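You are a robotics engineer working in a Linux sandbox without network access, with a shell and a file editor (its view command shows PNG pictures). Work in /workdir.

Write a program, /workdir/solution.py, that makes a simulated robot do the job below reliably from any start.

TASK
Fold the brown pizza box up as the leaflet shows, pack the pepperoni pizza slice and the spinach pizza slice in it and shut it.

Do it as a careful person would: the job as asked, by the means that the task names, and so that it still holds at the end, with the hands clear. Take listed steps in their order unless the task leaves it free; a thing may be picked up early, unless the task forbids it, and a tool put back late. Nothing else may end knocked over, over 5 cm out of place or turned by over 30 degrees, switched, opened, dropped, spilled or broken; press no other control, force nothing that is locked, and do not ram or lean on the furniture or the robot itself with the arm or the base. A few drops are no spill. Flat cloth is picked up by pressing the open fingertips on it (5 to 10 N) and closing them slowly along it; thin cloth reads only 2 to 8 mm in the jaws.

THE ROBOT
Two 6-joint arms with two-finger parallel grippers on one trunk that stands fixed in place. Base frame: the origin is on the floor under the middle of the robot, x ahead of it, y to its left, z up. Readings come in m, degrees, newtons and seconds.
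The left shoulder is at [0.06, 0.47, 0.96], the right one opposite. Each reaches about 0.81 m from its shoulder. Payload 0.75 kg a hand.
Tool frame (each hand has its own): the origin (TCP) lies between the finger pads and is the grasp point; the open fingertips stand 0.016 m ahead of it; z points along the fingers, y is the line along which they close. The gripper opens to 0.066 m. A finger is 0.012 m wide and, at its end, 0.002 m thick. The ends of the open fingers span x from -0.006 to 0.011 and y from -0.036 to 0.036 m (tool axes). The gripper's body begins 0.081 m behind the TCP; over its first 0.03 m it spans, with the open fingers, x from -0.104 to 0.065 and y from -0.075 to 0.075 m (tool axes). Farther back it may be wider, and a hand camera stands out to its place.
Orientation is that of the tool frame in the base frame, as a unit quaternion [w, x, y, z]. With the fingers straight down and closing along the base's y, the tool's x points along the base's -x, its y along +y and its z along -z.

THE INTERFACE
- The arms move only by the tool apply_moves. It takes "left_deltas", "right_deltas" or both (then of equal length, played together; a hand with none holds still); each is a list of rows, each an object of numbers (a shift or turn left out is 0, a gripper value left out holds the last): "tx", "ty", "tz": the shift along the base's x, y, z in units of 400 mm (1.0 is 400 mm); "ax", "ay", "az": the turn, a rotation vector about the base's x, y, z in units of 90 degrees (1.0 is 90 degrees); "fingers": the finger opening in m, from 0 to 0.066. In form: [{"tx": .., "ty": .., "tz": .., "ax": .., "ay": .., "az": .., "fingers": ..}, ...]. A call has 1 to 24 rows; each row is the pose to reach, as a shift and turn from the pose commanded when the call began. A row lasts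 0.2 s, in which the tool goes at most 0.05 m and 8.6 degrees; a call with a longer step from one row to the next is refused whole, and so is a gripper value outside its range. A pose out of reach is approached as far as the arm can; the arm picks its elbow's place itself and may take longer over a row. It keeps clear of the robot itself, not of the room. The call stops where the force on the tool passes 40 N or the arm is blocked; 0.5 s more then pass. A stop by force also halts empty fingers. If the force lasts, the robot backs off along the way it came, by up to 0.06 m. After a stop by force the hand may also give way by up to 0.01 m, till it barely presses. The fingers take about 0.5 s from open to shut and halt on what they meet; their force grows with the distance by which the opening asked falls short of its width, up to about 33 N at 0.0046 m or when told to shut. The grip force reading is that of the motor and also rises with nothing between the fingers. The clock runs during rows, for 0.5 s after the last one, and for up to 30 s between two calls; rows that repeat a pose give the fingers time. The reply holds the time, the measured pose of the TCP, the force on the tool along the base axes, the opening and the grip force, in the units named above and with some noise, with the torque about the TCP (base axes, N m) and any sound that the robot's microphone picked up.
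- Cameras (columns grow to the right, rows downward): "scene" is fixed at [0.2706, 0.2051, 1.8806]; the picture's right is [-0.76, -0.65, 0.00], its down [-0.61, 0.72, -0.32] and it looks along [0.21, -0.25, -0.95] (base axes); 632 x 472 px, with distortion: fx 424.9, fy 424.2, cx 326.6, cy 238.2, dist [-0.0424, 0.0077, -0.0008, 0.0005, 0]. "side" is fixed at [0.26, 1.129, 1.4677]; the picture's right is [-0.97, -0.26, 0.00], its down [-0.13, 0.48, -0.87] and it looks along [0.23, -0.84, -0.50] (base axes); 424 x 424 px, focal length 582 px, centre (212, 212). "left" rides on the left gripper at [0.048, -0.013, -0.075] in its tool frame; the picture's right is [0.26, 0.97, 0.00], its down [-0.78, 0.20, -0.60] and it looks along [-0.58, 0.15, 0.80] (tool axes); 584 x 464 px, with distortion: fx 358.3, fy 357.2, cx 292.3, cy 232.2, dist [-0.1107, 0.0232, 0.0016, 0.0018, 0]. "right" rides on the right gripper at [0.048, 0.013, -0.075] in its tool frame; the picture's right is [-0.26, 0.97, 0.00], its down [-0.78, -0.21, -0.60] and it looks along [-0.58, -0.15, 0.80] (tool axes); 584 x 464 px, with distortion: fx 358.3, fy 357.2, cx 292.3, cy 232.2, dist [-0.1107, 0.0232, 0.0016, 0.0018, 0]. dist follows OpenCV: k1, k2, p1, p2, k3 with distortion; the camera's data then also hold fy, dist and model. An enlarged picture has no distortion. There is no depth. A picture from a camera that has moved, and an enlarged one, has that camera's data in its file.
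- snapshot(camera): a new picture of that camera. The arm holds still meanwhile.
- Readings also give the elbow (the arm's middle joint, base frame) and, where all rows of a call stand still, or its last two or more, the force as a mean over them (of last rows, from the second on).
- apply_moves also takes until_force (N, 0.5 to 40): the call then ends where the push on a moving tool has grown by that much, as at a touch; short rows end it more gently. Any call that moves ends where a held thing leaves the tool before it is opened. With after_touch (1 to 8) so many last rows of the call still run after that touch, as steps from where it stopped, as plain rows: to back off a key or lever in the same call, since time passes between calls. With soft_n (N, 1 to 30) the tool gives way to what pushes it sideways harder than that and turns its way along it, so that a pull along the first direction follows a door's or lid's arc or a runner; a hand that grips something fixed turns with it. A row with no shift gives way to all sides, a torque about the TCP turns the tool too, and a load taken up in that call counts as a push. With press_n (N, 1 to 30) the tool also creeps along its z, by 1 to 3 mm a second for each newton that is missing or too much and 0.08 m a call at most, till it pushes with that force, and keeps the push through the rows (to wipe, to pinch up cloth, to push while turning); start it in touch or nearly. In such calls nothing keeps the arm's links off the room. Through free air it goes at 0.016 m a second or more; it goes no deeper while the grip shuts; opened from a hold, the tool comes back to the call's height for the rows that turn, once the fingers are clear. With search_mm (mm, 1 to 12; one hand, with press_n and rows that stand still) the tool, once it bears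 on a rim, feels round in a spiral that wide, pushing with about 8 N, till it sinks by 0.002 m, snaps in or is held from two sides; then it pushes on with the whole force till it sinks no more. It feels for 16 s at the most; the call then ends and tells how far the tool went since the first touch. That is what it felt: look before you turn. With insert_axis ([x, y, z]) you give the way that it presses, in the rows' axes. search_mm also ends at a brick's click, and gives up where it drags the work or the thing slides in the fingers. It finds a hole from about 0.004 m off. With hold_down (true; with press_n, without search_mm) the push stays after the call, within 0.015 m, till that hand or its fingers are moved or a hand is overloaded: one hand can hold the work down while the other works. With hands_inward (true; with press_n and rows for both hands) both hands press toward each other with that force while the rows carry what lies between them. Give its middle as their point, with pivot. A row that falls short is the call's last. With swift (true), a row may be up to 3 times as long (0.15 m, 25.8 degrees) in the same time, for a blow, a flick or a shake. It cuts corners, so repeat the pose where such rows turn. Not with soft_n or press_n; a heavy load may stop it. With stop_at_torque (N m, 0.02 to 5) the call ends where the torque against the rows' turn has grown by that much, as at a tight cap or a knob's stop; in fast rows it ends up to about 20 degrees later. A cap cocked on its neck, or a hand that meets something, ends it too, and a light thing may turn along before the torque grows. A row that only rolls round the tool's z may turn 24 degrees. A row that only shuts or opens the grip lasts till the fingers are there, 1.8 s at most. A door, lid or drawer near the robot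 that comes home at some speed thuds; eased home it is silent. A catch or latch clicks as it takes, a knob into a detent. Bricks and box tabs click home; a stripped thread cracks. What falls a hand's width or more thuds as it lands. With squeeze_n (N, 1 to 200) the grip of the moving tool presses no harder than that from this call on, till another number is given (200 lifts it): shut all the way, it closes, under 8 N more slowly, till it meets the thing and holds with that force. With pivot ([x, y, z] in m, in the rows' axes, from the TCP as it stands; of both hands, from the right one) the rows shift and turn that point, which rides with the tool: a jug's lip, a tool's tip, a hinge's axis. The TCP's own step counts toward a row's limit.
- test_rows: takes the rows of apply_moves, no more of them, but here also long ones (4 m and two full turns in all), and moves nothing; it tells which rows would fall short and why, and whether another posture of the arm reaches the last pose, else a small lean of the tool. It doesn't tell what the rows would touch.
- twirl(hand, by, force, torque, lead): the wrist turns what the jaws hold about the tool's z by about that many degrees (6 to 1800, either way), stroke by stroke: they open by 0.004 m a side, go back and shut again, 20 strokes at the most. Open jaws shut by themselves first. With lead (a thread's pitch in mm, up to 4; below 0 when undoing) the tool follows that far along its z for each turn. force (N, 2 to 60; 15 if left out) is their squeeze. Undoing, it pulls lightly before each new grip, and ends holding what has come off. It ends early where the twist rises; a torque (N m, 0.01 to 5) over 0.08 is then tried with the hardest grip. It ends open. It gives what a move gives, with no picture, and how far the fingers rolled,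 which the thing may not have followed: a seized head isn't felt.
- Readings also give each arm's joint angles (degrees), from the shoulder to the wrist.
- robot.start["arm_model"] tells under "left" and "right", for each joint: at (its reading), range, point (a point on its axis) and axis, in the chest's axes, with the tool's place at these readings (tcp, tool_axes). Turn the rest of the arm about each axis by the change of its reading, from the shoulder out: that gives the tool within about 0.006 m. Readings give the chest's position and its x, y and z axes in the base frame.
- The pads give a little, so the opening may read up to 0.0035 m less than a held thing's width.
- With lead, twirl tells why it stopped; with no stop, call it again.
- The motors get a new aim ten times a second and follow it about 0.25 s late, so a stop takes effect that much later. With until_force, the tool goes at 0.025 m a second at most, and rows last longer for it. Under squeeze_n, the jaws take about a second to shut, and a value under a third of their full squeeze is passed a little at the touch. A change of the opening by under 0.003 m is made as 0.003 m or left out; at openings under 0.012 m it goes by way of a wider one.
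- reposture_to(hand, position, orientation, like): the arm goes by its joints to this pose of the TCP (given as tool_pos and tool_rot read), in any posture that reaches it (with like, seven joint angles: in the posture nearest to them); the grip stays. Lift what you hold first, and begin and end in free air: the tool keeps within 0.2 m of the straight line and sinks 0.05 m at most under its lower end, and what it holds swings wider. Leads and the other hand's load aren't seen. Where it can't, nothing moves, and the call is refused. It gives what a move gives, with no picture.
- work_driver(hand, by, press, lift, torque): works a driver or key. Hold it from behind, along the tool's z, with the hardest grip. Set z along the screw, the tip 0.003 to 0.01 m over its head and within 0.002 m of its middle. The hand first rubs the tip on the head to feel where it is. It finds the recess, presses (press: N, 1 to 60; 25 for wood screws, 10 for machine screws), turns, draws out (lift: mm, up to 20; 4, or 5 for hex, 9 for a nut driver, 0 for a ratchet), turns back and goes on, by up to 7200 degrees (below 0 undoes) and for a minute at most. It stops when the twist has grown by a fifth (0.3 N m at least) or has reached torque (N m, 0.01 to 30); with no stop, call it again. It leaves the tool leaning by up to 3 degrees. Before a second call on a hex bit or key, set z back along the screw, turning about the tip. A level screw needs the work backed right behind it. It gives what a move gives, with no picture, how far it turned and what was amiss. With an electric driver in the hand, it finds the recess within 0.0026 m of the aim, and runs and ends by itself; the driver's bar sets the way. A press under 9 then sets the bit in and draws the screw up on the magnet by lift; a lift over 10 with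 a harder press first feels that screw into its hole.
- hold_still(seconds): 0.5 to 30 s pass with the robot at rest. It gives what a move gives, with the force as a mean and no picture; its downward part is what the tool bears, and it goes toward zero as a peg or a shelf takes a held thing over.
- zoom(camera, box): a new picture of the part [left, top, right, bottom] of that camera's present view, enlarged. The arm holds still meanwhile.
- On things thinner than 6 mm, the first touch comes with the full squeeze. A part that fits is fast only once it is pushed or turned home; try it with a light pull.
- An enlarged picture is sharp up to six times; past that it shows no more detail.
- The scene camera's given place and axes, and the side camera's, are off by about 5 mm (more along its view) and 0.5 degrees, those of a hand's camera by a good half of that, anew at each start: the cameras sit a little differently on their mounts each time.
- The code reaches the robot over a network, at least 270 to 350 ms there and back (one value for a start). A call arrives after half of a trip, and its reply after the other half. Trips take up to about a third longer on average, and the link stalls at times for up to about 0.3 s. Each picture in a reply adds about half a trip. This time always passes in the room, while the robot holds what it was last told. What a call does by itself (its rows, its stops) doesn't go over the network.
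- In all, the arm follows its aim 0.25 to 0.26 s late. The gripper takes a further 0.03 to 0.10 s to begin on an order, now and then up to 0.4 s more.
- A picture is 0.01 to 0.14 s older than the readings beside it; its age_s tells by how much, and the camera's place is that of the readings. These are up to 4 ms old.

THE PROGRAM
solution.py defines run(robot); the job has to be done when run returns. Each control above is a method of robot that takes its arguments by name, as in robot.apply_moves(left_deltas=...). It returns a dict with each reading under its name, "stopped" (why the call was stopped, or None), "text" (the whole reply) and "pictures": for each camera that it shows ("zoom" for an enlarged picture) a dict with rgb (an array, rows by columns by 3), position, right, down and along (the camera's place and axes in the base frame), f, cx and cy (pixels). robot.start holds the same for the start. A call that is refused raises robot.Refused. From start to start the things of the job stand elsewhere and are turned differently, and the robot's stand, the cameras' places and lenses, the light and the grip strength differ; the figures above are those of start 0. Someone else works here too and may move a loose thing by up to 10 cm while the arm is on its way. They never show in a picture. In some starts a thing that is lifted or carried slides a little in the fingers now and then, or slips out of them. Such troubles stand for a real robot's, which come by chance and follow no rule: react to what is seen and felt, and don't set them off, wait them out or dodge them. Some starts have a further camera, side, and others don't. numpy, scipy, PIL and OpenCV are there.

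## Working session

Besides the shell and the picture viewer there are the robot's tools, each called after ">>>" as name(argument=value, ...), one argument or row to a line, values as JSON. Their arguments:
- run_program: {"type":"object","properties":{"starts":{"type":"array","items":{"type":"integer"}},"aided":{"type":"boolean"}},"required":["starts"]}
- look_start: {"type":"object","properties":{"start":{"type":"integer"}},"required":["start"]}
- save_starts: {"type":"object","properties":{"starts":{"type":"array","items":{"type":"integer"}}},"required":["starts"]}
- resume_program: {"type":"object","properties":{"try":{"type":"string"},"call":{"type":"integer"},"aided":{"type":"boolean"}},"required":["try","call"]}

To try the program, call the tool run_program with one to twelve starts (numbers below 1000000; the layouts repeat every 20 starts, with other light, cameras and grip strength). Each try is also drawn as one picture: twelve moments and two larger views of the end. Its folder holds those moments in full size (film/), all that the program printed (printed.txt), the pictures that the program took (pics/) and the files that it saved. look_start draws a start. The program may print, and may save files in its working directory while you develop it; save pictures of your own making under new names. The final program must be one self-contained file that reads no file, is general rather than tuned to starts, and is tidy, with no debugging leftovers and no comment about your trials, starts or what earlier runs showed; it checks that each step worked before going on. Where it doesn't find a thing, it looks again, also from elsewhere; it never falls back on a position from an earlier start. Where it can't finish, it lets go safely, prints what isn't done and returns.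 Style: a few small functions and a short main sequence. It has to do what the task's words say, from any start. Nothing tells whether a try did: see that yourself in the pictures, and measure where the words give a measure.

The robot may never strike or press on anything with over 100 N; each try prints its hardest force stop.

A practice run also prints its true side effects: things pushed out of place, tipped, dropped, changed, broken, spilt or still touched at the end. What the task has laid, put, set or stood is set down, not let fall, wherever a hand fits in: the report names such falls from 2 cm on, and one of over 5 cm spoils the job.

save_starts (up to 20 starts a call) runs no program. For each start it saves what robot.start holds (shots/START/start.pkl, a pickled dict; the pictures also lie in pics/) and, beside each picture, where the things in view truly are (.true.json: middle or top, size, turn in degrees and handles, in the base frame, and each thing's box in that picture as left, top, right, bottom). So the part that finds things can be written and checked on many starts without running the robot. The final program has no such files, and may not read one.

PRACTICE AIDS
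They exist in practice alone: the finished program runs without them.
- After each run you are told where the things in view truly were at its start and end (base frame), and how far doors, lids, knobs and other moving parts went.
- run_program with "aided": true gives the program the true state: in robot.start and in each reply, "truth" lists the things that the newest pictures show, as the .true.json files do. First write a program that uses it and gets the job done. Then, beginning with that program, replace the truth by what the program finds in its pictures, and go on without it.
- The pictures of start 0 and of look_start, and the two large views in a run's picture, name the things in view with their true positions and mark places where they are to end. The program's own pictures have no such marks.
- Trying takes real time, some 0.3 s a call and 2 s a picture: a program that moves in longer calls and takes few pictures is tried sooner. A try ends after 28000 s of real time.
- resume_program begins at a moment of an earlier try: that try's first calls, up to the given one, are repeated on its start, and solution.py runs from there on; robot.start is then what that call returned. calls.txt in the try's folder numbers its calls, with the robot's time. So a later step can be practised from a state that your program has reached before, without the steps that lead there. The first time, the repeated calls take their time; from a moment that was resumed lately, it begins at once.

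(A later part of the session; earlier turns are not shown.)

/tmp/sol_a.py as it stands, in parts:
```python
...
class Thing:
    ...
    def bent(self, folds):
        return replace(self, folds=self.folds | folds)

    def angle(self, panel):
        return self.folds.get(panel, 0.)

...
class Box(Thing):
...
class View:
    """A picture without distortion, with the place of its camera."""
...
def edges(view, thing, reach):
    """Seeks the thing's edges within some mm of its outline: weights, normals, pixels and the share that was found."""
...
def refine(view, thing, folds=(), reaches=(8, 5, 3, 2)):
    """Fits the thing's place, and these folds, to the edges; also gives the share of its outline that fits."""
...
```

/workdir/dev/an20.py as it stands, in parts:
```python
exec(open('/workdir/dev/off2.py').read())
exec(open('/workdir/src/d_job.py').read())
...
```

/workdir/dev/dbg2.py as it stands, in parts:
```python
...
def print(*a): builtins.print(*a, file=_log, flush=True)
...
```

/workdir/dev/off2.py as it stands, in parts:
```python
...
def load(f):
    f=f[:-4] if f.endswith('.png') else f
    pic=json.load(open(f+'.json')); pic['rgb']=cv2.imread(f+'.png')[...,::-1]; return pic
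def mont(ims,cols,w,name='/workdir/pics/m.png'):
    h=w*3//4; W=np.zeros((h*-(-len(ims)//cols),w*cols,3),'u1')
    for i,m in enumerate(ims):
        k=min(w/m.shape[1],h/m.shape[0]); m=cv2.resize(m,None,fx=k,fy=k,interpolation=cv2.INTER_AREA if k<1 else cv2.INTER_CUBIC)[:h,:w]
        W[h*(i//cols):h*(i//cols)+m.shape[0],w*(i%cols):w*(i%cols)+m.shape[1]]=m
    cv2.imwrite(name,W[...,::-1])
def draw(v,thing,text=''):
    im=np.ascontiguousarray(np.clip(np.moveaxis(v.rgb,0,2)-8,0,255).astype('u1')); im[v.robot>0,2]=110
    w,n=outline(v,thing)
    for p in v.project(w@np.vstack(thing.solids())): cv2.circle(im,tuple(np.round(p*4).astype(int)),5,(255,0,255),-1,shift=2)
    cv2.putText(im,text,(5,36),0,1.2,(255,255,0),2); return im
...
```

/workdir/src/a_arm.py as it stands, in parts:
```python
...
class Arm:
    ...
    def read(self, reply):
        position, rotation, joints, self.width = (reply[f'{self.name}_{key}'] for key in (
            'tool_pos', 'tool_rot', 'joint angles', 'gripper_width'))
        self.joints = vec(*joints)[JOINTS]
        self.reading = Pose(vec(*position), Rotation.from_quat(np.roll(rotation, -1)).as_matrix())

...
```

```bash
cd /workdir; cat src/d_job.py src/e_fold.py
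```

```text
class Job:
    """What the robot knows of the work, and how it looks at it."""

    def __init__(self, robot):
        self.body = Body(robot)
        self.left, self.right = self.body.hands
        self.scene, self.scene_turn = View(robot.start['pictures']['scene']), np.eye(3)
        self.box = self.edge = None

    def overhead(self, point, size):
        """An enlarged picture of the scene camera, which shows this many metres round a point."""
        whole = self.scene.size
        half = whole * min(500 * size * self.scene.scale(point) / whole[1], .5)
        middle = np.clip(self.scene.project(point), half, whole - half)
        reply = self.body.ask('zoom', camera='scene', box=np.r_[middle - half, middle + half].astype(int).tolist())
        view = View(reply['pictures']['zoom'])
        view.p, view.R = self.scene.p, self.scene_turn @ view.R
        return view

    def look(self, *folds):
        """Finds where the box is now, and how far these panels and a raised lid are folded; if need be, from afar."""
        if self.box.angle('back wall') > 20:
            folds = list(dict.fromkeys([*folds, 'back wall', 'lid']))
        for size, reach in ((.66, .04), (.9, .15), (1.2, .3)):
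            box, share = locate(self.overhead(middle_of(self.box), size), self.box, reach, folds); seen(self, 'look', box, share, folds)
            if share > .55:
                self.box = box
                return box
            self.park()
        raise Failed('the box is not to be seen')

    def check(self, folds):
        """Makes sure that the first of these panels has stayed folded about that far."""
        panel, before, self.box = next(iter(folds)), self.box, self.box.bent(folds)
        if self.look(panel).angle(panel) < folds[panel] - 20:
            self.box = self.box.bent({name: before.angle(name) for name in folds})
            raise Failed(f'the {panel} has not stayed folded')
        self.box = self.box.bent(folds)

    def confirm(self):
        """Makes sure, with a hand close by, that the box still lies where it was seen."""
        box, share = refine(self.overhead(middle_of(self.box), .66), self.box); seen(self, 'confirm', box, share, ())
        if share < .4 or box.off(self.box) > .007:
            raise Failed('the box has been moved')

    def park(self):
        for hand in self.body.hands:
            hand.park()

    def through(self, hand):
        """A picture of a hand's camera."""
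        return mounted(hand, View(self.body.ask('snapshot', camera=hand.name)['pictures'][hand.name]))


def vantages(job, hand, count):
    """Poses of many kinds from which the hand's camera sees a good part of the blank's outline."""
    random, view, corners = np.random.default_rng(0), job.through(hand), np.vstack(job.box.solids())
    _, offset, axes = view.mount
    for _ in range(20000):
        place, attitude = np.split(random.uniform((.25, -.25, TABLE + .1, 0, 35, 0), (.6, .5, TABLE + .22, 360, 90, 360)), 2)
        pose = Pose(place, slanted(*attitude), OPEN)
        view.p, view.R, body = pose.p + pose.R @ offset, pose.R @ axes, pose.p + HULL @ pose.R.T
        u, v = view.project(corners).T / view.size[:, None]
        seen = (abs(u - .5) < .43) & (abs(v - .4) < .33) & (view.scale(corners) > .85)
        if count and seen.mean() > .35 and body[:, 2].min() > TABLE + .09 and body[:, 0].max() < .66 and \
                hand.posture([pose], job.body.obstacles)[0] > .9:
            count -= 1
            yield pose


def calibrate(job, hand):
    """Learns how far the arm's readings are off, from its camera's pictures of the flat blank."""
    job.park()
    box, views, hand.flaws = job.look(), [], 0 * FLAWS
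    hand.restart(hand.aim.fingers)
    for pose in vantages(job, hand, 10):
        hand.begin([[[pose]]])
        hand.move(pose, wait=.4)
        views.append(job.through(hand))
    hand.park()
    job.confirm()
    sights = []
    for view in sorted(views, key=lambda view: view.R[2, 2]):
        place_camera(hand, view)
        shown = refine(view, search(view, box, .06, range(-9, 10, 3)), reaches=(16, 12))[0] if len(sights) < 2 else box
        fit_flaws(hand, sights + [(view, box, shown)], 12)
        sights.append((view, box, box))
        for reach in (8, 4):
            fit_flaws(hand, sights, reach)
    shares = fit_flaws(hand, sights, 2)
    hand.restart(hand.aim.fingers); mark(job, f'{hand.name} {hand.flaws.round(1)} {vec(*shares).round(2)}')
    if np.median(shares) < .5:
        raise Failed(f'the pictures of the {hand.name} hand do not agree')


def survey(job):
    """Finds the blank, brings the scene camera and both arms to agree on it, and finds the table's near edge."""
    job.park()
    whole = job.overhead(vec(.5, 0, TABLE), 2)
    job.box = search(whole, Box(.5, .1, 0), .35, range(-60, 61, 4))
    view = job.overhead(middle_of(job.look()), .66)
    job.scene.p, change = fit_scene_camera(view, job.box)
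    job.scene_turn = change @ job.scene_turn
    for hand in job.body.hands:
        attempt(job, calibrate, hand)
    shift = np.r_[(job.left.flaws + job.right.flaws)[6:8] / 2, 0]
    job.scene.p, job.box = job.scene.p - shift / 1000, job.box.at(*(job.box.point() - shift / 1000)[:2], job.box.yaw)
    for hand in job.body.hands:
        hand.flaws[6:9] -= shift
        hand.restart(hand.aim.fingers)
    whole.p, whole.R = job.scene.p, change @ whole.R
    xs = np.arange(.2, .6, .001)
    top = sample(whole.green, whole.project(vec(*[[(x, y, TABLE) for y in np.arange(-.4, .55, .01)] for x in xs]))) > .25
    starts = cv2.erode(top.astype('u1'), np.ones((18, 1)), anchor=(0, 0))
    job.edge = np.percentile(xs[starts.argmax(0)][starts.any(0)], 25)


# ---------------------------------------------------------------- holding and moving the card

def press(job, hand, point, bearing, steep, rolls, opening, force):
    """Holds the card down with the fingertips."""
    downs = [tips_at(job.box.point(*point), job.box.facing(bearing, steep, roll), opening) for roll in rolls]
    above, [down] = hand.begin([[[down.away(.07), down.away(.015)], [down]] for down in downs])
    hand.move(above)
    job.confirm()
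    hand.move([down, down.but(push=-force * UP)], step=.008)


def hold_base(job):
    press(job, job.left, (0, -55, CARD), 90, 72, [180], .045, 9)


def hold_ridge(job):
    press(job, job.right, (-15, 93, 51), -90, 60, [180], .06, 12)


def take(job, hand, ways, squeeze, aside=0):
    """Takes card between the fingers at the start of one of the ways, and gives that way."""
    def reach(grip):
        down = Pose(grip.p + aside, grip.R, .056)
        return [down.away(back=.06), down, grip]

    (near, *down), *way = hand.begin([[reach(way[0][0]), *way] for way in ways])
    hand.move(near)
    job.confirm()
    hand.move(down, step=.02)
    hand.pinch(squeeze)
    return way


def drag(job, to):
    """Slides the flat blank by its base and its lid with the shut fingers, which slip by a quarter of their way."""
    def way(Y, R):
        X = np.clip(1000 * (job.edge + .12 - job.box.point(0, Y)[0]), -10, 40)
        start, end = job.box.point(X, Y, CARD), to.point(X, Y, CARD)
        down, on = (tips_at(start + share * (end - start), R, 0.) for share in (-1 / 6, 7 / 6))
        return [down.away(.07), down.away(.015)], [down, down.but(push=-8 * UP)], [on.but(push=-8 * UP)]

    slants = (90, 0), (75, 0), (60, 0), (50, 0), (90, 180), (75, 180)
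    ways = {hand: hand.begin([way(Y, slanted(bearing, *slant)) for slant in slants])
            for hand, Y, bearing in ((job.left, 60, 0), (job.right, -260, 65))}
    above, down, along = ({hand: way[stage] for hand, way in ways.items()} for stage in range(3))
    job.body.move(above)
    job.confirm()
    job.body.move(down, step=.008)
    job.body.move(along, step=.01, wait=.4)
    job.body.move({hand: [hand.aim.away(), hand.aim.away(.08)] for hand in ways})
    job.box = to


def slide(job, hand, wall, xy, along, places):
    """Slides the box through some places by a wall that stands up."""
    stops = [(job.box, job.box.angle(wall))] + [(place, 92) for place in places]
    [path] = take(job, hand, [[[place.hold(wall, angle, xy, along, flip) for place, angle in stops]] for flip in FLIPS], 24)
    hand.move(path, step=.02, degrees=5, wait=.2)
    hand.release(.04)
    job.box = places[-1]


def turning(job, to):
    """The blank's places on its way round; its middle keeps near the table's edge, and so off the other things."""
    start, end = job.box.point(0, -85), to.point(0, -85)
    for share in np.linspace(0, 1, 15):
        yaw, middle = job.box.yaw + share * (to.yaw - job.box.yaw), start + share * (end - start)
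        middle[0] += (job.edge + .03 - middle[0]) * min(1, 4 * share, 4 - 4 * share)
        yield job.box.at(*(middle + turn_z(yaw) @ vec(0, .085, 0))[:2], yaw)


def bring(job, x, y, yaw, slack=.012):
    """Slides the box to a place, x from the table's edge, by a wall if one is up yet."""
    for _ in range(6):
        job.park()
        box = job.look()
        to = box.at(job.edge + x, y, yaw)
        if abs(box.x - to.x) < slack and abs(box.y - y) < .015 and abs(box.yaw - yaw) < 4:
            return
        if box.angle('front wall') > 80:
            slide(job, job.right, 'front wall', (0, 126), (0, -1), [to])
        elif box.angle('left side') > 60:
            slide(job, job.left, 'left side', (108, -20), (-1, 0), [to])
        elif box.angle('right side') > 60:
            slide(job, job.left, 'right side', (-108, -50), (1, 0), list(turning(job, to)) if abs(box.yaw - yaw) > 45 else [to])
        else:
            drag(job, to)
    raise Failed('the box does not slide to its place')


# ---------------------------------------------------------------- folding

SCOOP = [(0, 75, -70, 9, 66), (0, 75, -20, 9, 66), (0, 72, 4, 9, 66), (0, 65, 15, 9, 66), (0, 57, 24, 9, 66)]


def scoop(box, panel, edge, along, flip, stages):
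    """The lower finger past a panel's edge; a stage is the fold, the fingers' slant, and their depth, gap and opening in mm."""
    return [tips_at(box.bent({panel: angle}).on(panel, *edge) + R @ vec(0, -flip * gap, depth) / 1000, R, opening / 1000, -flip)
            for angle, steep, depth, gap, opening in stages for R in [box.hold(panel, steep, edge, along, flip).R]]


def fold_side(job, side):
    """Scoops up a side that overhangs the table, then takes it higher up and bends it well over, so that it stays up."""
    place, Y = ((.088, .236, 0), -25) if side == 'right' else ((.088, .19, -182), -25)
    bring(job, *place, slack=.006)
    box, hand, k, panel = job.box, job.left, SIDES[side], f'{side} side'

    def way(flip, slant):
        under = scoop(box, panel, (k * 139.6, Y), (-k, 0), flip, SCOOP + [(0, 45, 42, 8, 66)] + [
            (angle, 45, 42, 2, opening) for angle, opening in ((0, 46), (8, 36), (16, 26), (26, 15))])
        deep = [box.hold(panel, angle, (k * 97.5, Y), (-k, 0), flip).but(fingers=0) for angle in (*range(45, 116, 10), 90, 65)]
        high = [box.hold(panel, angle, (k * 116, Y), (-k, k * slant), flip) for angle in (65, 80, 95, 115, 135, 148)]
        return under[:2], under[2:6], under[6:] + deep[:1], deep, high, high[:0:-1]

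    above, under, closing, deep, over, back = hand.begin([way(flip, slant) for flip in FLIPS for slant in (0, .12)])
    hand.move(above)
    job.confirm()
    hand.move(under, step=.012)
    hand.move(closing, step=.004, squeeze=24)
    hand.pinch(24); mark(job, 'scooped')
    hand.move(deep, degrees=5)
    hand.grip(.016, wait=.4)
    hand.move(over[0], step=.01, wait=.2)
    hand.pinch(200)
    hand.move(over, degrees=5, wait=SET); mark(job, 'bent')
    hand.move(back, degrees=5)
    hand.release(.04)
    job.check({panel: 82})


def fold_ear(job, side, end):
    """Twists an ear well in, so that it springs back to square."""
    k, j, panel = SIDES[side], 1 if end == 'front' else -1, f'{side} {end} ear'
    bring(job, .04, .226, -180)
    press(job, job.right, (-70 if side == 'left' else 15, 185, CARD), -90, 50, (90, -90), 0., 5)
    box = job.box.bent({f'{side} side': 88})

    def way(flip):
        over = [box.hold(panel, angle, (k * 118, j * 130), (-k, 0), flip) for angle in np.linspace(box.angle(panel), 168, 16)]
        return over, over[:7:-1]

    over, back = take(job, job.left, [way(flip) for flip in FLIPS], 24, aside=turn_z(box.yaw) @ vec(k * .011, 0, 0))
    job.left.move(over, degrees=7.5, wait=SET); mark(job, 'bent')
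    job.left.move(back)
    job.left.release(.02)
    job.right.lift()
    job.check({panel: 92})


def crease_front(job):
    """Scoops up the front wall by the overhanging corner, and creases the wall top over its edge."""
    bring(job, .05, .077, -188)
    hold_base(job)
    box, hand = job.box, job.right

    def way(flip):
        def under(X, *stages):
            return scoop(box, 'front wall', (X, 197), (0, -1), flip, stages)

        def corner(wall, top, opening=.013):
            R = box.hold('front wall', wall + 10 + .95 * top, (0, 0), (-top / 650, -1), flip).R
            return tips_at(box.bent({'front wall': wall}).on('front wall', 10, 139, CARD / 2), R, opening, flip)

        rising = under(55, *[(angle, 55, depth, 2, 66) for angle, depth in ((0, 30), (10, 34), (20, 40), (32, 44))]) + \
            under(30, (45, 60, 46, 2, 66)) + under(10, (60, 72, 50, 2, 66)) + [corner(78, 0, .02), corner(89, 0)]
        return (under(55, *SCOOP[:2]), under(55, *SCOOP[2:], (0, 55, 30, 8, 66)), rising, [corner(55, 0), corner(28, 10)],
                [corner(*stage) for stage in ((22, 30), (20, 50), (18, 72), (16, 92))], [corner(30, 70), corner(46, 48)])

    above, under, rising, lowering, creasing, back = hand.begin([way(flip) for flip in FLIPS])
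    hand.move(above)
    hand.move(under, step=.012)
    hand.move(rising, step=.008, degrees=5, wait=SET); mark(job, 'risen')
    hand.move(lowering, step=.01, degrees=5)
    job.body.follow({hand: creasing}, 10)
    hand.move(hand.aim, wait=SET); mark(job, 'creased')
    hand.move(back, degrees=5)
    hand.release(.02)
    job.left.lift()
    job.park()
    job.check({'front wall': 33, 'wall top': 44})


def roll_front(job):
    """Rolls the inner wall over the ears and down into the box with one finger, while the other backs the front wall."""
    bring(job, .05, .077, -188, slack=.02)
    hold_base(job)
    box, hand = job.box, job.right

    def way(flip):
        def on_inner(wall, top, inner, steep, clear, Y=186):
            now, R = box.bent({'front wall': wall, 'wall top': top, 'inner wall': inner}), box.facing(-90, steep, -90 * flip)
            tip = now.on('inner wall', -5, Y, -CARD / 2)
            opening = (now.on('wall top', -5, 144.6) - tip) @ R[:, 1] * flip + (CARD / 2 + clear) / 1000
            return tips_at(tip, R, np.clip(opening, 0, OPEN), -flip)

        first = tips_at(box.point(-5, 182, 42), box.facing(-90, 65, -90 * flip), OPEN, -flip)
        return ([first.away(.08), first],
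                [on_inner(*stage, 65, 70, Y) for *stage, Y in ((40, 42, 2, 165), (55, 44, 2, 165), (72, 48, 3, 170), (86, 54, 4, 178))],
                [on_inner(*stage) for stage in ((89, 62, 8, 68, 40), (89, 70, 14, 70, 30), (89, 80, 15, 72, 25), (89, 85, 20, 75, 20),
                                                (89, 87, 30, 78, 15), (89, 89, 38, 80, 10), (89, 91, 48, 83, 6), (89, 93, 57, 87, 2))],
                [tips_at(box.point(-5, 93, z), box.facing(-90, steep, -90 * flip), 0.) for z, steep in ((17, 93), (24, 73), (20, 90))])

    behind, rising, rolling, (straddling, rocked, astride) = hand.begin([way(flip) for flip in FLIPS])
    hand.move(behind)
    hand.move(rising, step=.005); mark(job, 'risen')
    job.body.follow({hand: rolling}, 14); mark(job, f'rolled {hand.aim.push.round(1)}')
    for _ in range(4):
        hand.move(straddling.but(fingers=.026), step=.003)
        hand.grip(0, squeeze=200); mark(job, 'pinched')
        hand.move(rocked, degrees=2, wait=.8); mark(job, 'rocked')
        if hand.width < .016:
            hand.move(astride, degrees=3, wait=.4); mark(job, 'astride')
        if hand.width < .011:
            break
    else:
        raise Failed('the inner wall does not go down')
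    hand.move(astride.but(push=-17 * UP), squeeze=12, wait=1.2); mark(job, 'down')
    hand.move(astride.but(fingers=.03), wait=.6); mark(job, 'open')
    hand.release(.05)
    job.left.lift()
    job.park()
    job.check({'front wall': 90, 'wall top': 90, 'inner wall': 90, 'left side': 89, 'right side': 89})


def lock_front(job):
    """Presses the ridge of the front wall down, so that the tabs click into their slots."""
    job.look()
    press(job, job.right, (-10, 90, 53), -90, 90, (0, 180), .05, 8)
    job.right.move(job.right.aim.but(push=-17 * UP), wait=1.6); mark(job, 'pressed')
    job.right.lift()
    if job.body.heard.count('click') < 2:
        raise Failed('the tabs have not clicked home')


def raise_back(job):
    """Swings the back wall up, and the lid a little over, with a finger under the wing that overhangs the table."""
    bring(job, .05, .09, -180)
    hold_ridge(job)
    box, hand = job.box, job.left

    def way(flip):
        def under(total):
            steep = np.clip(total + 8, 55, 78)
            R, depth = box.facing(90, steep, -90 * flip), .03 * (total < steep)
            now = box.bent({'back wall': min(total, 89), 'lid': max(total - 89, 0)})
            return tips_at(now.on('lid', 109, -312 if depth else -283, -CARD / 2) + depth * R[:, 2], R, OPEN, flip)

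        beside = under(0).but(p=under(0).p + turn_z(box.yaw) @ vec(0, -.015, -.003))
        return ([beside.away(back=.09), beside], [under(total) for total in range(0, 136, 15)],
                [under(total) for total in (115, 95, 75, 60)] + [under(60).away(back=.09)])

    beside, rising, back = hand.begin([way(flip) for flip in FLIPS])
    hand.move(beside, step=.02)
    hand.move(rising, step=.018, wait=SET); mark(job, 'up')
    hand.move(back, step=.025)
    job.left.free_air, job.right.free_air = TABLE + .26, TABLE + .19
    job.check({'back wall': 41, 'lid': 19})


def crease(job, panel, xy, directions, over):
    """Takes a wing or the flap of the raised lid by its faces and bends it in."""
    if not job.right.aim.push.any():
        bring(job, .05, .09, -180)
        hold_ridge(job)
    box = job.look()

    def way(along, flip):
        bending = [box.hold(panel, angle, xy, along, flip) for angle in np.linspace(box.angle(panel), over, 11)]
        return bending, bending[:5:-1]

    bending, back = take(job, job.left, [way(along, flip) for along in directions for flip in FLIPS], 200)
    job.left.move(bending, step=.02, wait=SET); mark(job, 'bent')
    job.left.move(back, step=.02)
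    job.left.release(.02)
    job.check({panel: .56 * over})


def crease_wing(job, side):
    k = SIDES[side]
    crease(job, f'{side} wing', (k * 107, -286), [(-k * .25, 1), (-k * .45, 1)], 115)


def crease_flap(job):
    crease(job, 'flap', (10, -339), [(-.3, 1), (-.5, 1), (-.7, 1)], 120)
    job.right.lift()
```

```bash
cd /workdir; cat src/f_shut.py src/g_main.py; cat dev/dbg2.py dev/full.py dev/mk2.sh dev/r.sh dev/L.sh dev/fm.py
```

```text
# ---------------------------------------------------------------- packing and shutting

def topping(view, piece):
    """What lies on a slice, by its colours beside that of the cheese."""
    spots = vec(*[piece.point(x, y, SLICE[2] * 1000) for x in range(-38, 39, 2) for y in range(-16, 17, 2)])
    r, g, _ = (sample(channel, view.project(spots), 1) for channel in view.rgb)
    hue = np.log(g / r) - np.median(np.log(g / r)[r + g >= np.percentile(r + g, 75)])
    return 'spinach' if (hue > .12).mean() > .1 else 'pepperoni' if (hue < -.35).mean() > .15 else None


def find_slice(job, kind):
    """Seeks a slice, first to the right of the box and then all over the table."""
    for y, reach in ((-.15, .3), (-.15, .3), (0, .55)):
        view = job.overhead(vec(job.edge + .2, y, TABLE), 2 * reach)
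        for _ in range(4):
            piece = search(view, Slice(job.edge + .2, y, 0, BOARD), reach, range(-90, 90, 5))
            piece, share = refine(view, piece, reaches=(4, 3, 2)); seen(job, topping(view, piece), piece, share, ())
            if share > .5 and topping(view, piece) == kind:
                round_it = vec(*[piece.point(x, y) for x in range(-50, 51, 10) for y in (-34, 34)])
                on_table = np.median(sample(view.green, view.project(round_it))) > .25
                return refine(view, replace(piece, z=TABLE))[0] if on_table else piece
            cv2.fillConvexPoly(view.robot, view.project(piece.solids()[0]).astype('i4'), 1)
        job.park()
    raise Failed(f'the {kind} slice is not to be seen')


def in_box(box, piece):
    """Whether all of a slice lies within the walls."""
    return (abs((piece.solids()[0] - box.point()) @ turn_z(box.yaw))[:, :2] < .092).all()


def carry(hand, take, over, put):
    """Grips a slice lightly and takes it to its place; if it is held up on the way, it goes back."""
    hand.move([take.away(.03), take], step=.015)
    if not .036 < hand.grip(0, squeeze=4, wait=1.6) < .058:
        raise Failed('the fingers missed the slice')
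    try:
        hand.move(take.away(.06), step=.015, slides=0)
        hand.move(over, slides=0)
        hand.move(put, step=.012, slides=0)
    except Failed:
        hand.restart(0)
        if hand.grip(0, wait=1.6) > .036:
            hand.move([hand.aim.away(over.p[2] - hand.aim.p[2]), take.away(.06), take], step=.015)
        raise


def pack(job, kind, Y):
    """Lays a slice across the box, Y mm from its middle."""
    def astride(point, bearing, steep, roll):
        R = slanted(bearing, steep, roll)
        return tips_at(point - R[:, 2] * .005 / R[2, 2], R)

    def way(steep, roll):
        take = astride(piece.point(z=10), piece.yaw, steep, roll)
        put = astride(job.box.point(steep - 80, Y, 14), job.box.yaw + 180, steep, roll)
        return [Pose(take.p + take.R @ vec(.025, 0, -.085), take.R, OPEN)], [take, take.away(.06), put.away(.07), put]

    bring(job, .068, .005, -160)
    hand, piece = job.right, find_slice(job, kind)
    if in_box(job.box, piece):
        return
    above, (take, _, over, put) = hand.begin([way(80, 180)] + [way(steep, 0) for steep in (80, 70, 62, 55, 48)])
    hand.move(above, wait=.2)
    near, share = locate(job.through(hand), piece, .03); seen(job, 'hand', near, share, ())
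    if share < .4 or near.off(piece) > .025:
        raise Failed(f'the {kind} slice has been moved')
    Q = turn_z(near.yaw - piece.yaw)
    carry(hand, Pose(near.point() + Q @ (take.p - piece.point()), Q @ take.R), over, put); mark(job, 'put')
    hand.grip(.062)
    hand.lift()
    job.park()
    if not in_box(job.look(), find_slice(job, kind)):
        raise Failed(f'the {kind} slice is not in the box')


def at_lid(box, total, point, pitch, lean, roll):
    """A point of the swung lid (mm: across, from its hinge, inward), and tool axes that are turned from its normal."""
    box, (X, along, depth) = box.swung(total), point
    return box.on('lid', X, -144.8 - along, depth), box.place('lid')[0] @ turn([-pitch, 0, 0]) @ turn([0, lean, 0]) @ turn_z(roll)


def far_way(box, flip):
    """Shut fingers swing the lid over, go round its far wing and press that in by its free edge."""
    def pose(total, X, depth):
        pitch, lean = np.clip(total - 40, 15, np.interp(total, (120, 157), (30, 45))) + 90 - total, np.interp(total, (60, 120), (0, 22))
        return tips_at(*at_lid(box, total, (X, 138, depth), pitch, lean, 90 - 90 * flip), 0.)

    rest = box.angle('back wall') + box.angle('lid')
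    under = pose(rest, -60, -25)
    return ([under.away(back=.06), under] + [pose(total, -60, -4) for total in np.linspace(rest, 120, 7)],
            [pose(120, X, depth) for X, depth in ((-60, -15), (-118, -5), (-116, 25), (-112, 49))],
            [pose(total, -89, 49) for total in LOWERING], [pose(LOWERING[-1], -104, 45)])


def near_way(box, flip):
    """One finger holds the lid down all along, while the other presses in the near wing and then the flap."""
    def pose(total, X, along, depth=-4, pitch=52, roll=30, opening=OPEN):
        lean = -min(15, (90 - roll) / 2)
        return tips_at(*at_lid(box, total, (X, along, depth), pitch, lean, -roll - 90 * flip), opening, -flip)

    low, beside = LOWERING[-1], pose(120, 124, 105, -16)
    return ([beside.but(p=beside.p + turn_z(box.yaw) @ vec(0, .08, 0)), beside, pose(120, 60, 105, -16), pose(120, 60, 105)],
            [pose(total, 35, 105) for total in LOWERING], [pose(low, 56, 105)],
            [pose(low, 62, 168, -6), pose(157, 62, 168, -6), pose(157, 62, 168, -6, 37, 90), pose(157, 15, 168, -6, 37, 90)],
            [pose(total, 15, along, -4, 37, 90, .042) for total, along in ((157, 168), (157, 154), (157, 141), (163, 141), (169, 141), (173, 141))] +
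            [pose(174, 15, 143, -3, 20, 90, .045), pose(177, 15, 150, -2, 5, 90, .055), pose(180, 15, 150, 0, 0, 90, .055)])


LOWERING = 120, 128, 136, 143, 149


def tuck_wings(job, far, near):
    """Clasps the lid by its wings, as hard as it takes to fold them in, and lowers it so that they go inside the side walls."""
    left, right, across = job.left, job.right, turn_z(job.box.yaw)[:, 0]

    def clasp(stages, force):
        downs = [2 * job.box.swung(total).place('lid')[0][:, 2] for total in LOWERING]
        job.body.move({left: [far[i].but(push=force * across) for i in stages],
                       right: [near[i].but(push=downs[i] - force * across) for i in stages]}, step=.005, wait=.4)
        return (right.pose.p - right.aim.p - left.pose.p + left.aim.p) @ across

    for force in (4, 5.5, 7, 8.5):
        if clasp([0], force) < .004:
            break
    for i in range(1, len(LOWERING)):
        clasp([i], force)


def shut(job):
    """Swings the lid over, tucks the wings and the flap in, and presses it home."""
    bring(job, .068, .037, -160, slack=.008)
    box, left, right = job.box, job.left, job.right
    hold_ridge(job)
    swing, round_wing, far, off_far = left.begin([far_way(box, flip) for flip in FLIPS])
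    left.move(swing, step=.02, wait=.4); mark(job, 'swung')
    right.move([right.aim.away(), right.aim.away(.02, .06).but(fingers=0), right.aim.away(.02, .12).but(fingers=0)])
    astride, near, off_near, round_flap, home = right.begin([near_way(box, flip) for flip in FLIPS])
    right.move(astride, step=.015)
    left.move(round_wing, step=.015); mark(job, 'beside')
    tuck_wings(job, far, near); mark(job, f'clasped {left.aim.push.round(1)}')
    job.body.move({left: off_far, right: off_near}, step=.004, degrees=3); mark(job, 'unclasped')
    left.release(0)
    [brace] = left.begin([[[tips_at(box.point(15, Y, z), box.facing(90, 50, roll), .06) for Y, z in ((-135, 90), (-125, 41), (-98, 41))]]
                          for roll in (0, 180)])
    left.move(brace, step=.015)
    right.move(round_flap, step=.01, degrees=4); mark(job, 'round')
    job.body.follow({left: brace[-1:] * len(home), right: home}, 10); mark(job, 'home')
    right.lift()
    left.release(.06)
    job.box = box.swung(179)
    job.park(); job.look()


# ---------------------------------------------------------------- the job

def let_go(job):
    """Eases both hands off whatever they touch, and takes them out of the way."""
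    for hand in job.body.hands:
        hand.restart(hand.width)
        if hand.aim.p[2] < TABLE + .25:
            hand.release(max(.03, min(hand.width + .01, OPEN)))
    job.park()


def attempt(job, step, *details):
    """Tries a step up to three times; after a miss the hands let go and the step looks anew."""
    for tries_left in (2, 1, 0):
        try:
            return step(job, *details)
        except Failed as failure:
            print(f'{step.__name__}: {failure}')
            let_go(job)
            if not tries_left:
                raise


STEPS = [(fold_side, 'right'), (fold_side, 'left'),
         *[(fold_ear, side, end) for side in SIDES for end in ('front', 'back')],
         (crease_front,), (roll_front,), (lock_front,), (raise_back,), (crease_wing, 'left'), (crease_wing, 'right'), (crease_flap,),
         (pack, 'pepperoni', -43), (pack, 'spinach', 27), (shut,)]

# ================= debug layer
import json, pickle, builtins, base64, zlib, time
np.set_printoptions(precision=3, suppress=True, linewidth=200)
_plain = set(); _log = open('log.txt', 'w'); _n = [0]; _last = {}
def print(*a): builtins.print(*a, file=_log, flush=True)
def _key(n): return {'lid flap': 'flap'}.get(n, n).replace('lid wing', 'wing')
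def truth(r): return {_key(t['name'].replace('brown pizza box ', '')): t for t in r.get('truth', [])}
def angles(r): return {n: t['now'] for n, t in truth(r).items() if 'now' in t}
def short(f): return ' '.join(f"{''.join(w[0] for w in n.split())}={v:.0f}" for n, v in sorted(f.items()) if abs(v) > 2)
_ask = Body.ask
def ask(self, control, **k):
    _n[0] += 1; r = _ask(self, control, **k)
    if 'left_tool_pos' in r: _last.update(r)
    _last['reply'] = r
    if r.get('stopped'): print('STOP', _n[0], r['stopped'])
    if 'heard' in r['text']: print('HEARD', _n[0], re.findall('heard:.*', r['text']))
    if control in ('apply_moves', 'reposture_to'):
        odd = [l for l in r['text'].splitlines() if l.strip() and not re.match(r'(t:|left_|right_|chest|truth|heard|stopped)', l)]
        odd = [l[:260] for l in odd if re.sub(r'[-0-9.]+', '', l)[:60] not in _plain]
        if odd: print('TEXT', _n[0], odd); _plain.update(re.sub(r'[-0-9.]+', '', l)[:60] for l in odd if not re.search('short|meet|reach|limit', l))
    return r
Body.ask = ask
def dzoom(job, cam, p, size):
    pics = job.body.robot.start['pictures'] | _cams; cam = cam if cam in pics else 'scene'; pic = pics[cam]
    d = vec(*p) - pic['position']; z = d @ pic['along']
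    u = pic['cx'] + pic['f'] * (d @ pic['right']) / z; v = pic['cy'] + pic['f'] * (d @ pic['down']) / z
    H, W = (424, 424) if cam == 'side' else (472, 632); w = min(pic['f'] * size / z / 2, W / 2); h = w * H / W
    u = np.clip(u, w, W - w); v = np.clip(v, h, H - h)
    return job.body.ask('zoom', camera=cam, box=[int(u - w), int(v - h), int(u + w), int(v + h)])
_cams = {}; _shown = {}
def mark(job, tag, *cams, at=(0, 0, 70), size=.4):
    r = dzoom(job, 'side', job.box.point(*at), size); t = truth(r); b = t.get('brown pizza box'); f = angles(r)
    new = {n: v for n, v in f.items() if abs(v - _shown.get(n, 0)) > 1.5}; _shown.update(new)
    hs = ' '.join(f"{h.name[0]}{((h.pose.p - h.aim.p) * 1000).round().astype(int)}F{vec(*_last.get(h.name + '_wrist_force', [0])).round().astype(int)}w{h.width * 1000:.0f}" for h in job.body.hands if abs(h.aim.p[1]) < .55)
    print(f'[{_n[0]}] {tag}:', short({n: v + 1e-9 for n, v in new.items()}), b and (b['centre'][:2], round(b['yaw'] % 360 - 360 * (b['yaw'] % 360 > 200) - 180), b['tilt']), hs)
    if globals().get('JOINTLOG'): h = job.left; print('   q', h.q.round(1), 'sent-q', (h.solve(Pose(*h.true(h.q)[:2]), h.q) * 0 + (_ik(h, h.sent) - h.q)).round(2), 'meas-q', (h.joints - h.q).round(2), h.drift.round(1))
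    for c in cams: job.body.ask('snapshot', camera=c) if c != 'scene' else dzoom(job, 'scene', job.box.point(*at), size)
    return t
def true_look(job):
    r = dzoom(job, 'scene', job.box.point(0, -60, 20), .8); t = truth(r); b = t.get('brown pizza box')
    if b: job.box = job.box.at(*b['centre'][:2], job.box.yaw + (b['yaw'] - job.box.yaw) % 360 - 180)
    return t
def save(job, name):
    robot, job.body.robot = job.body.robot, None
    def plain(o):
        if isinstance(o, (Job, Body, Hand, Pose, Thing, View)) or type(o).__name__ == 'Eyes':
            if id(o) not in seen: seen[id(o)] = None; seen[id(o)] = type(o).__name__, {k: plain(v) for k, v in o.__dict__.items() if not (isinstance(o, View) and k in ('rgb', 'green', 'robot'))}
            return {'ref': id(o)}
        if isinstance(o, (list, tuple)): return type(o)(plain(v) for v in o)
        if isinstance(o, dict): return {k: plain(v) for k, v in o.items()}
        return o
    seen = {}; root = plain(job); job.body.robot = robot
    cams = {n: {k: v for k, v in p.items() if k != 'rgb'} for n, p in (robot.start['pictures'] | _cams).items()}
    pickle.dump((root, seen, cams), open(f'{name}.pkl', 'wb')); print('SAVED', name, 'at call', _n[0])
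def restore(robot, blob):
    root, seen, cams = pickle.loads(zlib.decompress(base64.b64decode(blob))); _cams.update(cams)
    objs = {i: object.__new__(globals()[c]) for i, (c, _) in seen.items()}
    def real(o):
        if isinstance(o, dict): return objs[o['ref']] if list(o) == ['ref'] else {k: real(v) for k, v in o.items()}
        return type(o)(real(v) for v in o) if isinstance(o, (list, tuple)) else o
    for i, (_, d) in seen.items(): objs[i].__dict__.update(real(d))
    job = real(root); job.body.robot = robot; job.scene.size = vec(632, 472)
    return job
def _ik(h, pose):
    f, h.flaws = h.flaws, np.zeros(17); q = h.solve(pose, h.q); h.flaws = f; return h.q * np.nan if q is None else q
_looks = []
def seen(job, tag, thing, share, folds):
    r = _last['reply']; t = truth(r); s = ''
    if isinstance(thing, Box): b = t.get('brown pizza box'); s = b and f"d={(vec(thing.x, thing.y) - b['centre'][:2]).round(4) * 1000} {(thing.yaw - b['yaw']) % 360 - 180:.1f}"
    else:
        c = [v for n, v in t.items() if 'slice' in n]
        if c: b = min(c, key=lambda v: np.hypot(v['centre'][0] - thing.x, v['centre'][1] - thing.y)); s = f"d={(vec(thing.x, thing.y) - b['centre'][:2]).round(4) * 1000} {(thing.yaw - b['yaw']) % 180 - 90:.1f}"
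    f = angles(r); fs = ' '.join(f"{p}={thing.angle(p):.0f}/{f.get(p, np.nan):.0f}" for p in folds)
    print(f'[{_n[0]}]   {tag} ({thing.x:.3f},{thing.y:.3f},{thing.yaw:.0f}) {share:.2f} {s} {fs}')
    pic = dict(list(r['pictures'].values())[0]); pic['rgb'] = cv2.imencode('.png', np.ascontiguousarray(pic['rgb']))[1]
    _looks.append(dict(n=_n[0], tag=tag, pic=pic, p=job.scene.p, Q=job.scene_turn, before=job.box.__dict__, after=thing.__dict__, share=share, folds=folds, truth=t))
def go(job, first=0, last=99, stop=True, restored=False):
    try:
        if not restored: survey(job); print('edge', job.edge)
        for i, (step, *details) in enumerate(STEPS):
            if first <= i <= last:
                save(job, f's{i}'); print('==', i, step.__name__, *details)
                step(job, *details) if stop else attempt(job, step, *details)
        job.park(); mark(job, 'end', 'scene')
    except Failed as e:
        print('FAILED', e); mark(job, 'failed', 'scene')
    finally:
        pickle.dump(_looks, open('looks.pkl', 'wb'))
def run(robot): go(Job(robot))
#!/bin/bash
# mk2.sh [-s RUN state] [exp.py] -> solution.py with the debug layer
cd /workdir; blob=""
if [ "$1" = "-s" ]; then f=$(ls runs/$2*/$3.pkl | head -1); blob=$(python3 -c "import base64,zlib;print('BLOB='+repr(base64.b64encode(zlib.compress(open('$f','rb').read())).decode()))"); shift 3; fi
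( cat src/*.py dev/dbg2.py; echo "$blob"; for f in "$@"; do cat $f; done ) > solution.py; python3 -m py_compile solution.py
#!/bin/bash
# r.sh RUN first last [extra files] : build a resume program from saved state s<first>
cd /workdir; run=$(basename $(ls -d runs/$1* | head -1)); a=$2; b=$3; shift 3
echo "def run(robot):
    job=restore(robot,BLOB); globals().get('_job',[]).append(job); go(job,$a,$b,restored=True)" > /tmp/res.py
dev/mk2.sh -s $run s$a "$@" /tmp/res.py; grep -h "SAVED s$a " runs/$run/log.txt; grep -c . runs/$run/calls.txt; tail -1 runs/$run/log.txt | cut -c1-10
#!/bin/bash
# L.sh RUN [grep -v pattern] : logs of all starts of a run
cd /workdir; for d in runs/$1*; do echo "#### $d"; grep -v -E "SAVED|${2:-zzzz}" $d/log.txt | cut -c1-${3:-200}; done
_follow = Body.follow; _job = []
def follow(self, paths, force):
    for aims in zip(*paths.values()):
        _follow(self, {h: [a] for h, a in zip(paths, aims)}, force); mark(_job[0], f'   {list(paths)[-1].aim.push.round(1)}', at=(0, 90, 40), size=.3)
Body.follow = follow
```

```bash
cd /workdir; sed -n '/== 15/,$p' runs/076_start16/log.txt | cut -c1-260; sed -n '/== 15/,$p' runs/076_start19/log.txt | cut -c1-260; ls runs/076_start16 runs/076_start16/pics | tail -40
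```

```text
== 15 shut
[542]   look (0.417,0.019,-160) 0.81 d=[-4.9 18.5] 0.6 
[545]   confirm (0.418,0.019,-160) 0.78 d=[-3.6 17.5] 1.0 
[553]   look (0.418,0.052,-160) 0.66 d=[-6.5 19.6] 0.0 
[556]   confirm (0.419,0.046,-160) 0.66 d=[-5.  14.4] -0.2 
[561] swung: bw=5 ([0.424, 0.032], -160, 0) l[-1 -1  1]F[-9  4  2]w0 r[ -5  -2 -12]F[ 5  3 13]w60
[566] beside:  ([0.423, 0.032], -160, 0) l[0 0 2]F[-11   6   3]w0 r[0 0 0]F[ 8 21 -1]w66
[572] clasped [-3.8 -1.4 -0. ]:  ([0.423, 0.032], -160, 0) l[-15 -14  -1]F[-13   9   3]w0 r[15 -7  1]F[ 9 13 -4]w66
[574] unclasped:  ([0.423, 0.032], -160, 0) l[-1 -1 -2]F[-12   7   2]w0 r[1 1 2]F[ 8 13 -4]w66
[582] round:  ([0.423, 0.032], -160, 0) l[2 0 1]F[-4  3  3]w60 r[ 0 -1 -1]F[-11 -11  -1]w66
[592] home:  ([0.423, 0.032], -160, 0) l[ 1  0 -1]F[ 4 -3 -2]w60 r[ 0 -2  2]F[-14 -15   2]w55
[600]   look (0.417,0.051,-160) 0.75 d=[-6.5 19. ] 0.4 back wall=75/nan lid=107/nan
[601] end: f=69 ([0.423, 0.032], -160, 0) 
== 15 shut
[488]   look (0.418,0.003,-161) 0.94 d=[-0.4 -2.5] -0.8 
[491]   confirm (0.418,0.003,-161) 0.93 d=[-0.5 -2.4] -0.7 
[499]   look (0.418,0.034,-160) 0.85 d=[-0.3 -1. ] -0.1 
[502]   confirm (0.418,0.034,-160) 0.80 d=[ 0.3 -0.7] -0.0 
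[506] swung: f=68 l=32 ([0.418, 0.035], -160, 0) l[1 2 1]F[-10   4   2]w0 r[0 1 1]F[-4  0 20]w60
[511] beside: bw=85 ([0.418, 0.034], -160, 0) l[ 0 -2 -1]F[-11   6   4]w0 r[ 0  1 -1]F[ 8 18 -2]w66
[517] clasped [-3.8 -1.4 -0. ]: lw=92 l=54 rw=103 ([0.42, 0.033], -154, 0) l[-3 -2  0]F[-8  8  3]w0 r[3 0 4]F[ 5 11 -2]w66
[519] unclasped: lw=87 rw=87 ([0.415, 0.03], -154, 0) l[1 3 1]F[-14   7   2]w0 r[-1  1  2]F[ 8 10 -5]w66
[527] round: bw=91 l=62 ([0.419, 0.027], -150, 0) l[ 2 -2  0]F[-3  3  3]w60 r[-3  1  2]F[-10 -10   0]w66
[550] home: f=90 l=91 ([0.431, 0.031], -159, 0) l[ 0 -1  0]F[ 0 -1 -1]w60 r[ 2 -3 -1]F[-11 -12   4]w55
[558]   look (0.430,0.027,-159) 0.81 d=[-1.1 -4.3] 0.2 back wall=98/nan lid=101/nan
[559] end:  ([0.431, 0.031], -159, 0) 
582_zoom.json
582_zoom.png
583_zoom.json
583_zoom.png
584_zoom.json
584_zoom.png
587_right.json
587_right.png
593_zoom.json
593_zoom.png
598_zoom.json
598_zoom.png
599_zoom.json
599_zoom.png
600_zoom.json
600_zoom.png
603_zoom.json
603_zoom.png
612_zoom.json
612_zoom.png
615_zoom.json
615_zoom.png
620_zoom.json
620_zoom.png
625_zoom.json
625_zoom.png
631_zoom.json
631_zoom.png
633_zoom.json
633_zoom.png
642_zoom.json
642_zoom.png
652_zoom.json
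652_zoom.png
660_zoom.json
660_zoom.png
661_zoom.json
661_zoom.png
662_zoom.json
662_zoom.png
```

```bash
cd /workdir; sed -n '/== 8/,/== 15/p' runs/076_start16/log.txt | cut -c1-220
```

```text
== 8 lock_front
[396]   look (0.403,0.077,-187) 0.97 d=[ 0.3 -0.1] 0.8 
[399]   confirm (0.403,0.077,-187) 0.97 d=[ 0.3 -0.2] 0.8 
[402] pressed: iw=89 wt=90 ([0.403, 0.077], -188, 0) r[-2  1 -3]F[ 2  3 25]w50
SAVED s9 at call 403
== 9 raise_back
[405]   look (0.403,0.077,-187) 0.96 d=[ 0.2 -0.3] 0.9 
[408]   confirm (0.403,0.077,-187) 0.96 d=[-0.  -0.3] 0.8 
[416]   look (0.408,0.084,-181) 0.97 d=[-0.  -0.5] 0.9 
[419]   confirm (0.408,0.084,-181) 0.96 d=[ 0.3 -0. ] 1.0 
[426] up: l=43 ([0.408, 0.083], -182, 2) l[3 0 0]F[-4  8  2]w66 r[1 0 0]F[ 2  0 22]w60
[428]   look (0.408,0.085,-181) 0.80 d=[0.5 1.9] 0.7 back wall=43/nan lid=21/20
SAVED s10 at call 428
== 10 crease_wing left
[429]   look (0.408,0.085,-181) 0.80 d=[0.2 2.1] 0.9 back wall=47/nan lid=17/20
[432]   confirm (0.408,0.085,-181) 0.79 d=[0.  2.1] 1.0 
[437] bent: f=-8 lw=113 l=19 ([0.408, 0.083], -182, 0) l[0 0 1]F[-7  3 -1]w2 r[0 0 0]F[ 0  0 19]w60
[441]   look (0.408,0.085,-181) 0.89 d=[0.1 1.7] 0.9 left wing=71/65 back wall=46/nan lid=16/19
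SAVED s11 at call 441
== 11 crease_wing right
[442]   look (0.409,0.084,-182) 0.93 d=[0.7 1. ] 0.4 back wall=24/nan lid=38/19
[446]   confirm (0.409,0.084,-182) 0.91 d=[0.7 1. ] 0.4 
[451] bent: lw=65 l=23 rw=114 ([0.408, 0.083], -182, 0) l[-2 -4  2]F[ 9 -5 -2]w2 r[0 0 0]F[ 1  0 19]w60
[455]   look (0.409,0.084,-182) 0.91 d=[0.9 1.2] -0.0 right wing=65/65 back wall=7/nan lid=46/19
SAVED s12 at call 455
== 12 crease_flap
[456]   look (0.409,0.084,-182) 0.93 d=[0.9 1.3] 0.2 
[460]   confirm (0.409,0.084,-182) 0.93 d=[1.1 1.2] 0.2 
[465] bent: bw=10 f=119 l=44 rw=65 ([0.415, 0.082], -185, 0) l[1 3 1]F[-5  8  6]w2 r[ 1 -2  0]F[ 0 -2 21]w60
[469]   look (0.418,0.107,-184) 0.76 d=[ 3.9 24.7] 0.6 flap=65/69
SAVED s13 at call 470
== 13 pack pepperoni -43
[475]   look (0.418,0.106,-184) 0.79 d=[ 4.3 24.2] 0.6 
[478]   confirm (0.419,0.107,-184) 0.70 d=[ 4.6 24.8] 0.5 
[486]   look (0.424,0.022,-159) 0.67 d=[ 0.9 20. ] 1.8 
[489]   confirm (0.425,0.022,-159) 0.66 d=[ 1.6 20. ] 2.0 
[497]   look (0.410,0.020,-161) 0.78 d=[-4.  19.2] 0.1 
[500]   confirm (0.411,0.018,-161) 0.75 d=[-3.1 17.3] 0.2 
[508]   look (0.417,0.020,-160) 0.78 d=[-4.6 18.7] 0.8 
[509]   spinach (0.583,-0.262,-22) 0.93 d=[-0.1  6.4] 0.6 
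[509]   pepperoni (0.456,-0.219,-15) 0.93 d=[1.9 4.9] 0.6 
[512]   hand (0.456,-0.220,-15) 0.93 d=[1.5 3.6] 0.5 
[518] put: iw=93 l=19 wt=86 ([0.422, 0.001], -161, 0) r[-1  0  0]F[ -9 -14   5]w45
[523]   look (0.417,0.020,-160) 0.79 d=[-5.  18.6] 0.6 
[524]   spinach (0.583,-0.262,-22) 0.93 d=[0.  6.3] 0.6 
[524]   pepperoni (0.417,0.062,20) 0.93 d=[-0.9 -2.9] 1.2 
SAVED s14 at call 524
== 14 pack spinach 27
[525]   look (0.417,0.019,-160) 0.79 d=[-4.9 18.5] 0.5 
[526]   spinach (0.583,-0.262,-22) 0.93 d=[0.  6.4] 0.6 
[529]   hand (0.585,-0.264,-23) 0.78 d=[2.3 4.4] 0.5 
[535] put:  ([0.422, 0.001], -161, 0) r[-2  0 -1]F[2 2 3]w45
[540]   look (0.417,0.020,-160) 0.75 d=[-5.  18.6] 0.6 
[541]   spinach (0.424,-0.008,20) 0.93 d=[-1.4 -0.4] 1.3 
SAVED s15 at call 541
== 15 shut
```

```bash
cd /workdir; cat dev/off2.py; ls runs/*/looks.pkl | wc -l; ls runs/07[3-6]*/looks.pkl
```

```text
import os,sys,glob,json,pickle,time
for _f in ('a_arm','b_box','c_sight'): exec(compile(open(f'/workdir/src/{_f}.py').read(),_f,'exec'))
np.set_printoptions(precision=3,suppress=True,linewidth=200)
def load(f):
    f=f[:-4] if f.endswith('.png') else f
    pic=json.load(open(f+'.json')); pic['rgb']=cv2.imread(f+'.png')[...,::-1]; return pic
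def mont(ims,cols,w,name='/workdir/pics/m.png'):
    h=w*3//4; W=np.zeros((h*-(-len(ims)//cols),w*cols,3),'u1')
    for i,m in enumerate(ims):
        k=min(w/m.shape[1],h/m.shape[0]); m=cv2.resize(m,None,fx=k,fy=k,interpolation=cv2.INTER_AREA if k<1 else cv2.INTER_CUBIC)[:h,:w]
        W[h*(i//cols):h*(i//cols)+m.shape[0],w*(i%cols):w*(i%cols)+m.shape[1]]=m
    cv2.imwrite(name,W[...,::-1])
def draw(v,thing,text=''):
    im=np.ascontiguousarray(np.clip(np.moveaxis(v.rgb,0,2)-8,0,255).astype('u1')); im[v.robot>0,2]=110
    w,n=outline(v,thing)
    for p in v.project(w@np.vstack(thing.solids())): cv2.circle(im,tuple(np.round(p*4).astype(int)),5,(255,0,255),-1,shift=2)
    cv2.putText(im,text,(5,36),0,1.2,(255,255,0),2); return im
def things(s): return {t['name']:t for t in json.load(open(f'/workdir/shots/{s}/pics/000_scene.true.json'))['things']}
20
runs/073_start0/looks.pkl
runs/073_start1/looks.pkl
runs/073_start16/looks.pkl
runs/073_start4/looks.pkl
runs/074_start1/looks.pkl
runs/076_start16/looks.pkl
runs/076_start19/looks.pkl
runs/076_start3/looks.pkl
runs/076_start4/looks.pkl
runs/076_start9/looks.pkl
```

```bash
cd /workdir; cat >> dev/off2.py <<'E'
def looks(run):
    out=[]
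    for f in sorted(glob.glob(f'/workdir/runs/{run}*/looks.pkl')):
        for l in pickle.load(open(f,'rb')):
            l['run']=f.split('/')[-2]; out.append(l)
    return out
def lview(l):
    pic=dict(l['pic']); pic['rgb']=cv2.imdecode(pic['rgb'],1); v=View(pic)
    if l['tag']!='hand': v.p,v.R=l['p'],l['Q']@v.R
    return v
def tang(l): return {n:t['now'] for n,t in l['truth'].items() if 'now' in t}
E
cat > /tmp/e1.py <<'E'
exec(open('/workdir/dev/off2.py').read())
ims=[]
for l in looks('076'):
    if l['folds'] and 'ear' in l['folds'][0]:
        v=lview(l); p=l['folds'][0]; b=Box(**l['after'])
        s=[edges(v,refine(v,b.bent({p:a}))[0],3)[3] for a in (0,20,40,60,90)]
        print(l['run'],l['n'],p,round(b.angle(p)),tang(l).get(p),np.round(s,3))
        if b.angle(p)<60: ims+= [draw(v,b,'fit'),draw(v,b.bent({p:90}),'90')]
mont(ims,2,700)
E
python3 /tmp/e1.py
```

```text
076_start16 231 left front ear 93 87.7 [0.909 0.98  0.977 0.977 0.98 ]
076_start16 254 left back ear 93 89.7 [0.959 0.975 0.975 0.978 0.978]
076_start16 277 right front ear 90 87.8 [0.9   0.949 0.953 0.953 0.957]
076_start16 300 right back ear 135 89.8 [0.936 0.936 0.936 0.936 0.936]
076_start19 194 left front ear 92 88.7 [0.905 0.976 0.972 0.972 0.972]
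076_start19 217 left back ear 94 88.9 [0.945 0.97  0.97  0.974 0.974]
076_start19 240 right front ear 92 87.6 [0.945 0.972 0.972 0.972 0.972]
076_start19 263 right back ear 92 89.9 [0.971 0.971 0.971 0.971 0.971]
076_start3 228 left front ear 116 88.5 [0.94  0.938 0.938 0.938 0.937]
076_start3 251 left back ear 87 89.7 [0.982 0.983 0.983 0.983 0.982]
076_start3 274 right front ear 92 88.1 [0.941 0.984 0.975 0.978 0.978]
076_start3 297 right back ear 92 89.8 [0.963 0.963 0.963 0.963 0.963]
076_start4 217 left front ear 80 87.7 [0.932 0.963 0.961 0.964 0.964]
076_start4 240 left back ear 92 89.9 [0.958 0.959 0.959 0.959 0.958]
076_start4 263 right front ear 39 87.1 [0.893 0.912 0.919 0.899 0.887]
076_start9 181 left front ear 42 88.5 [0.86  0.834 0.834 0.837 0.831]
```

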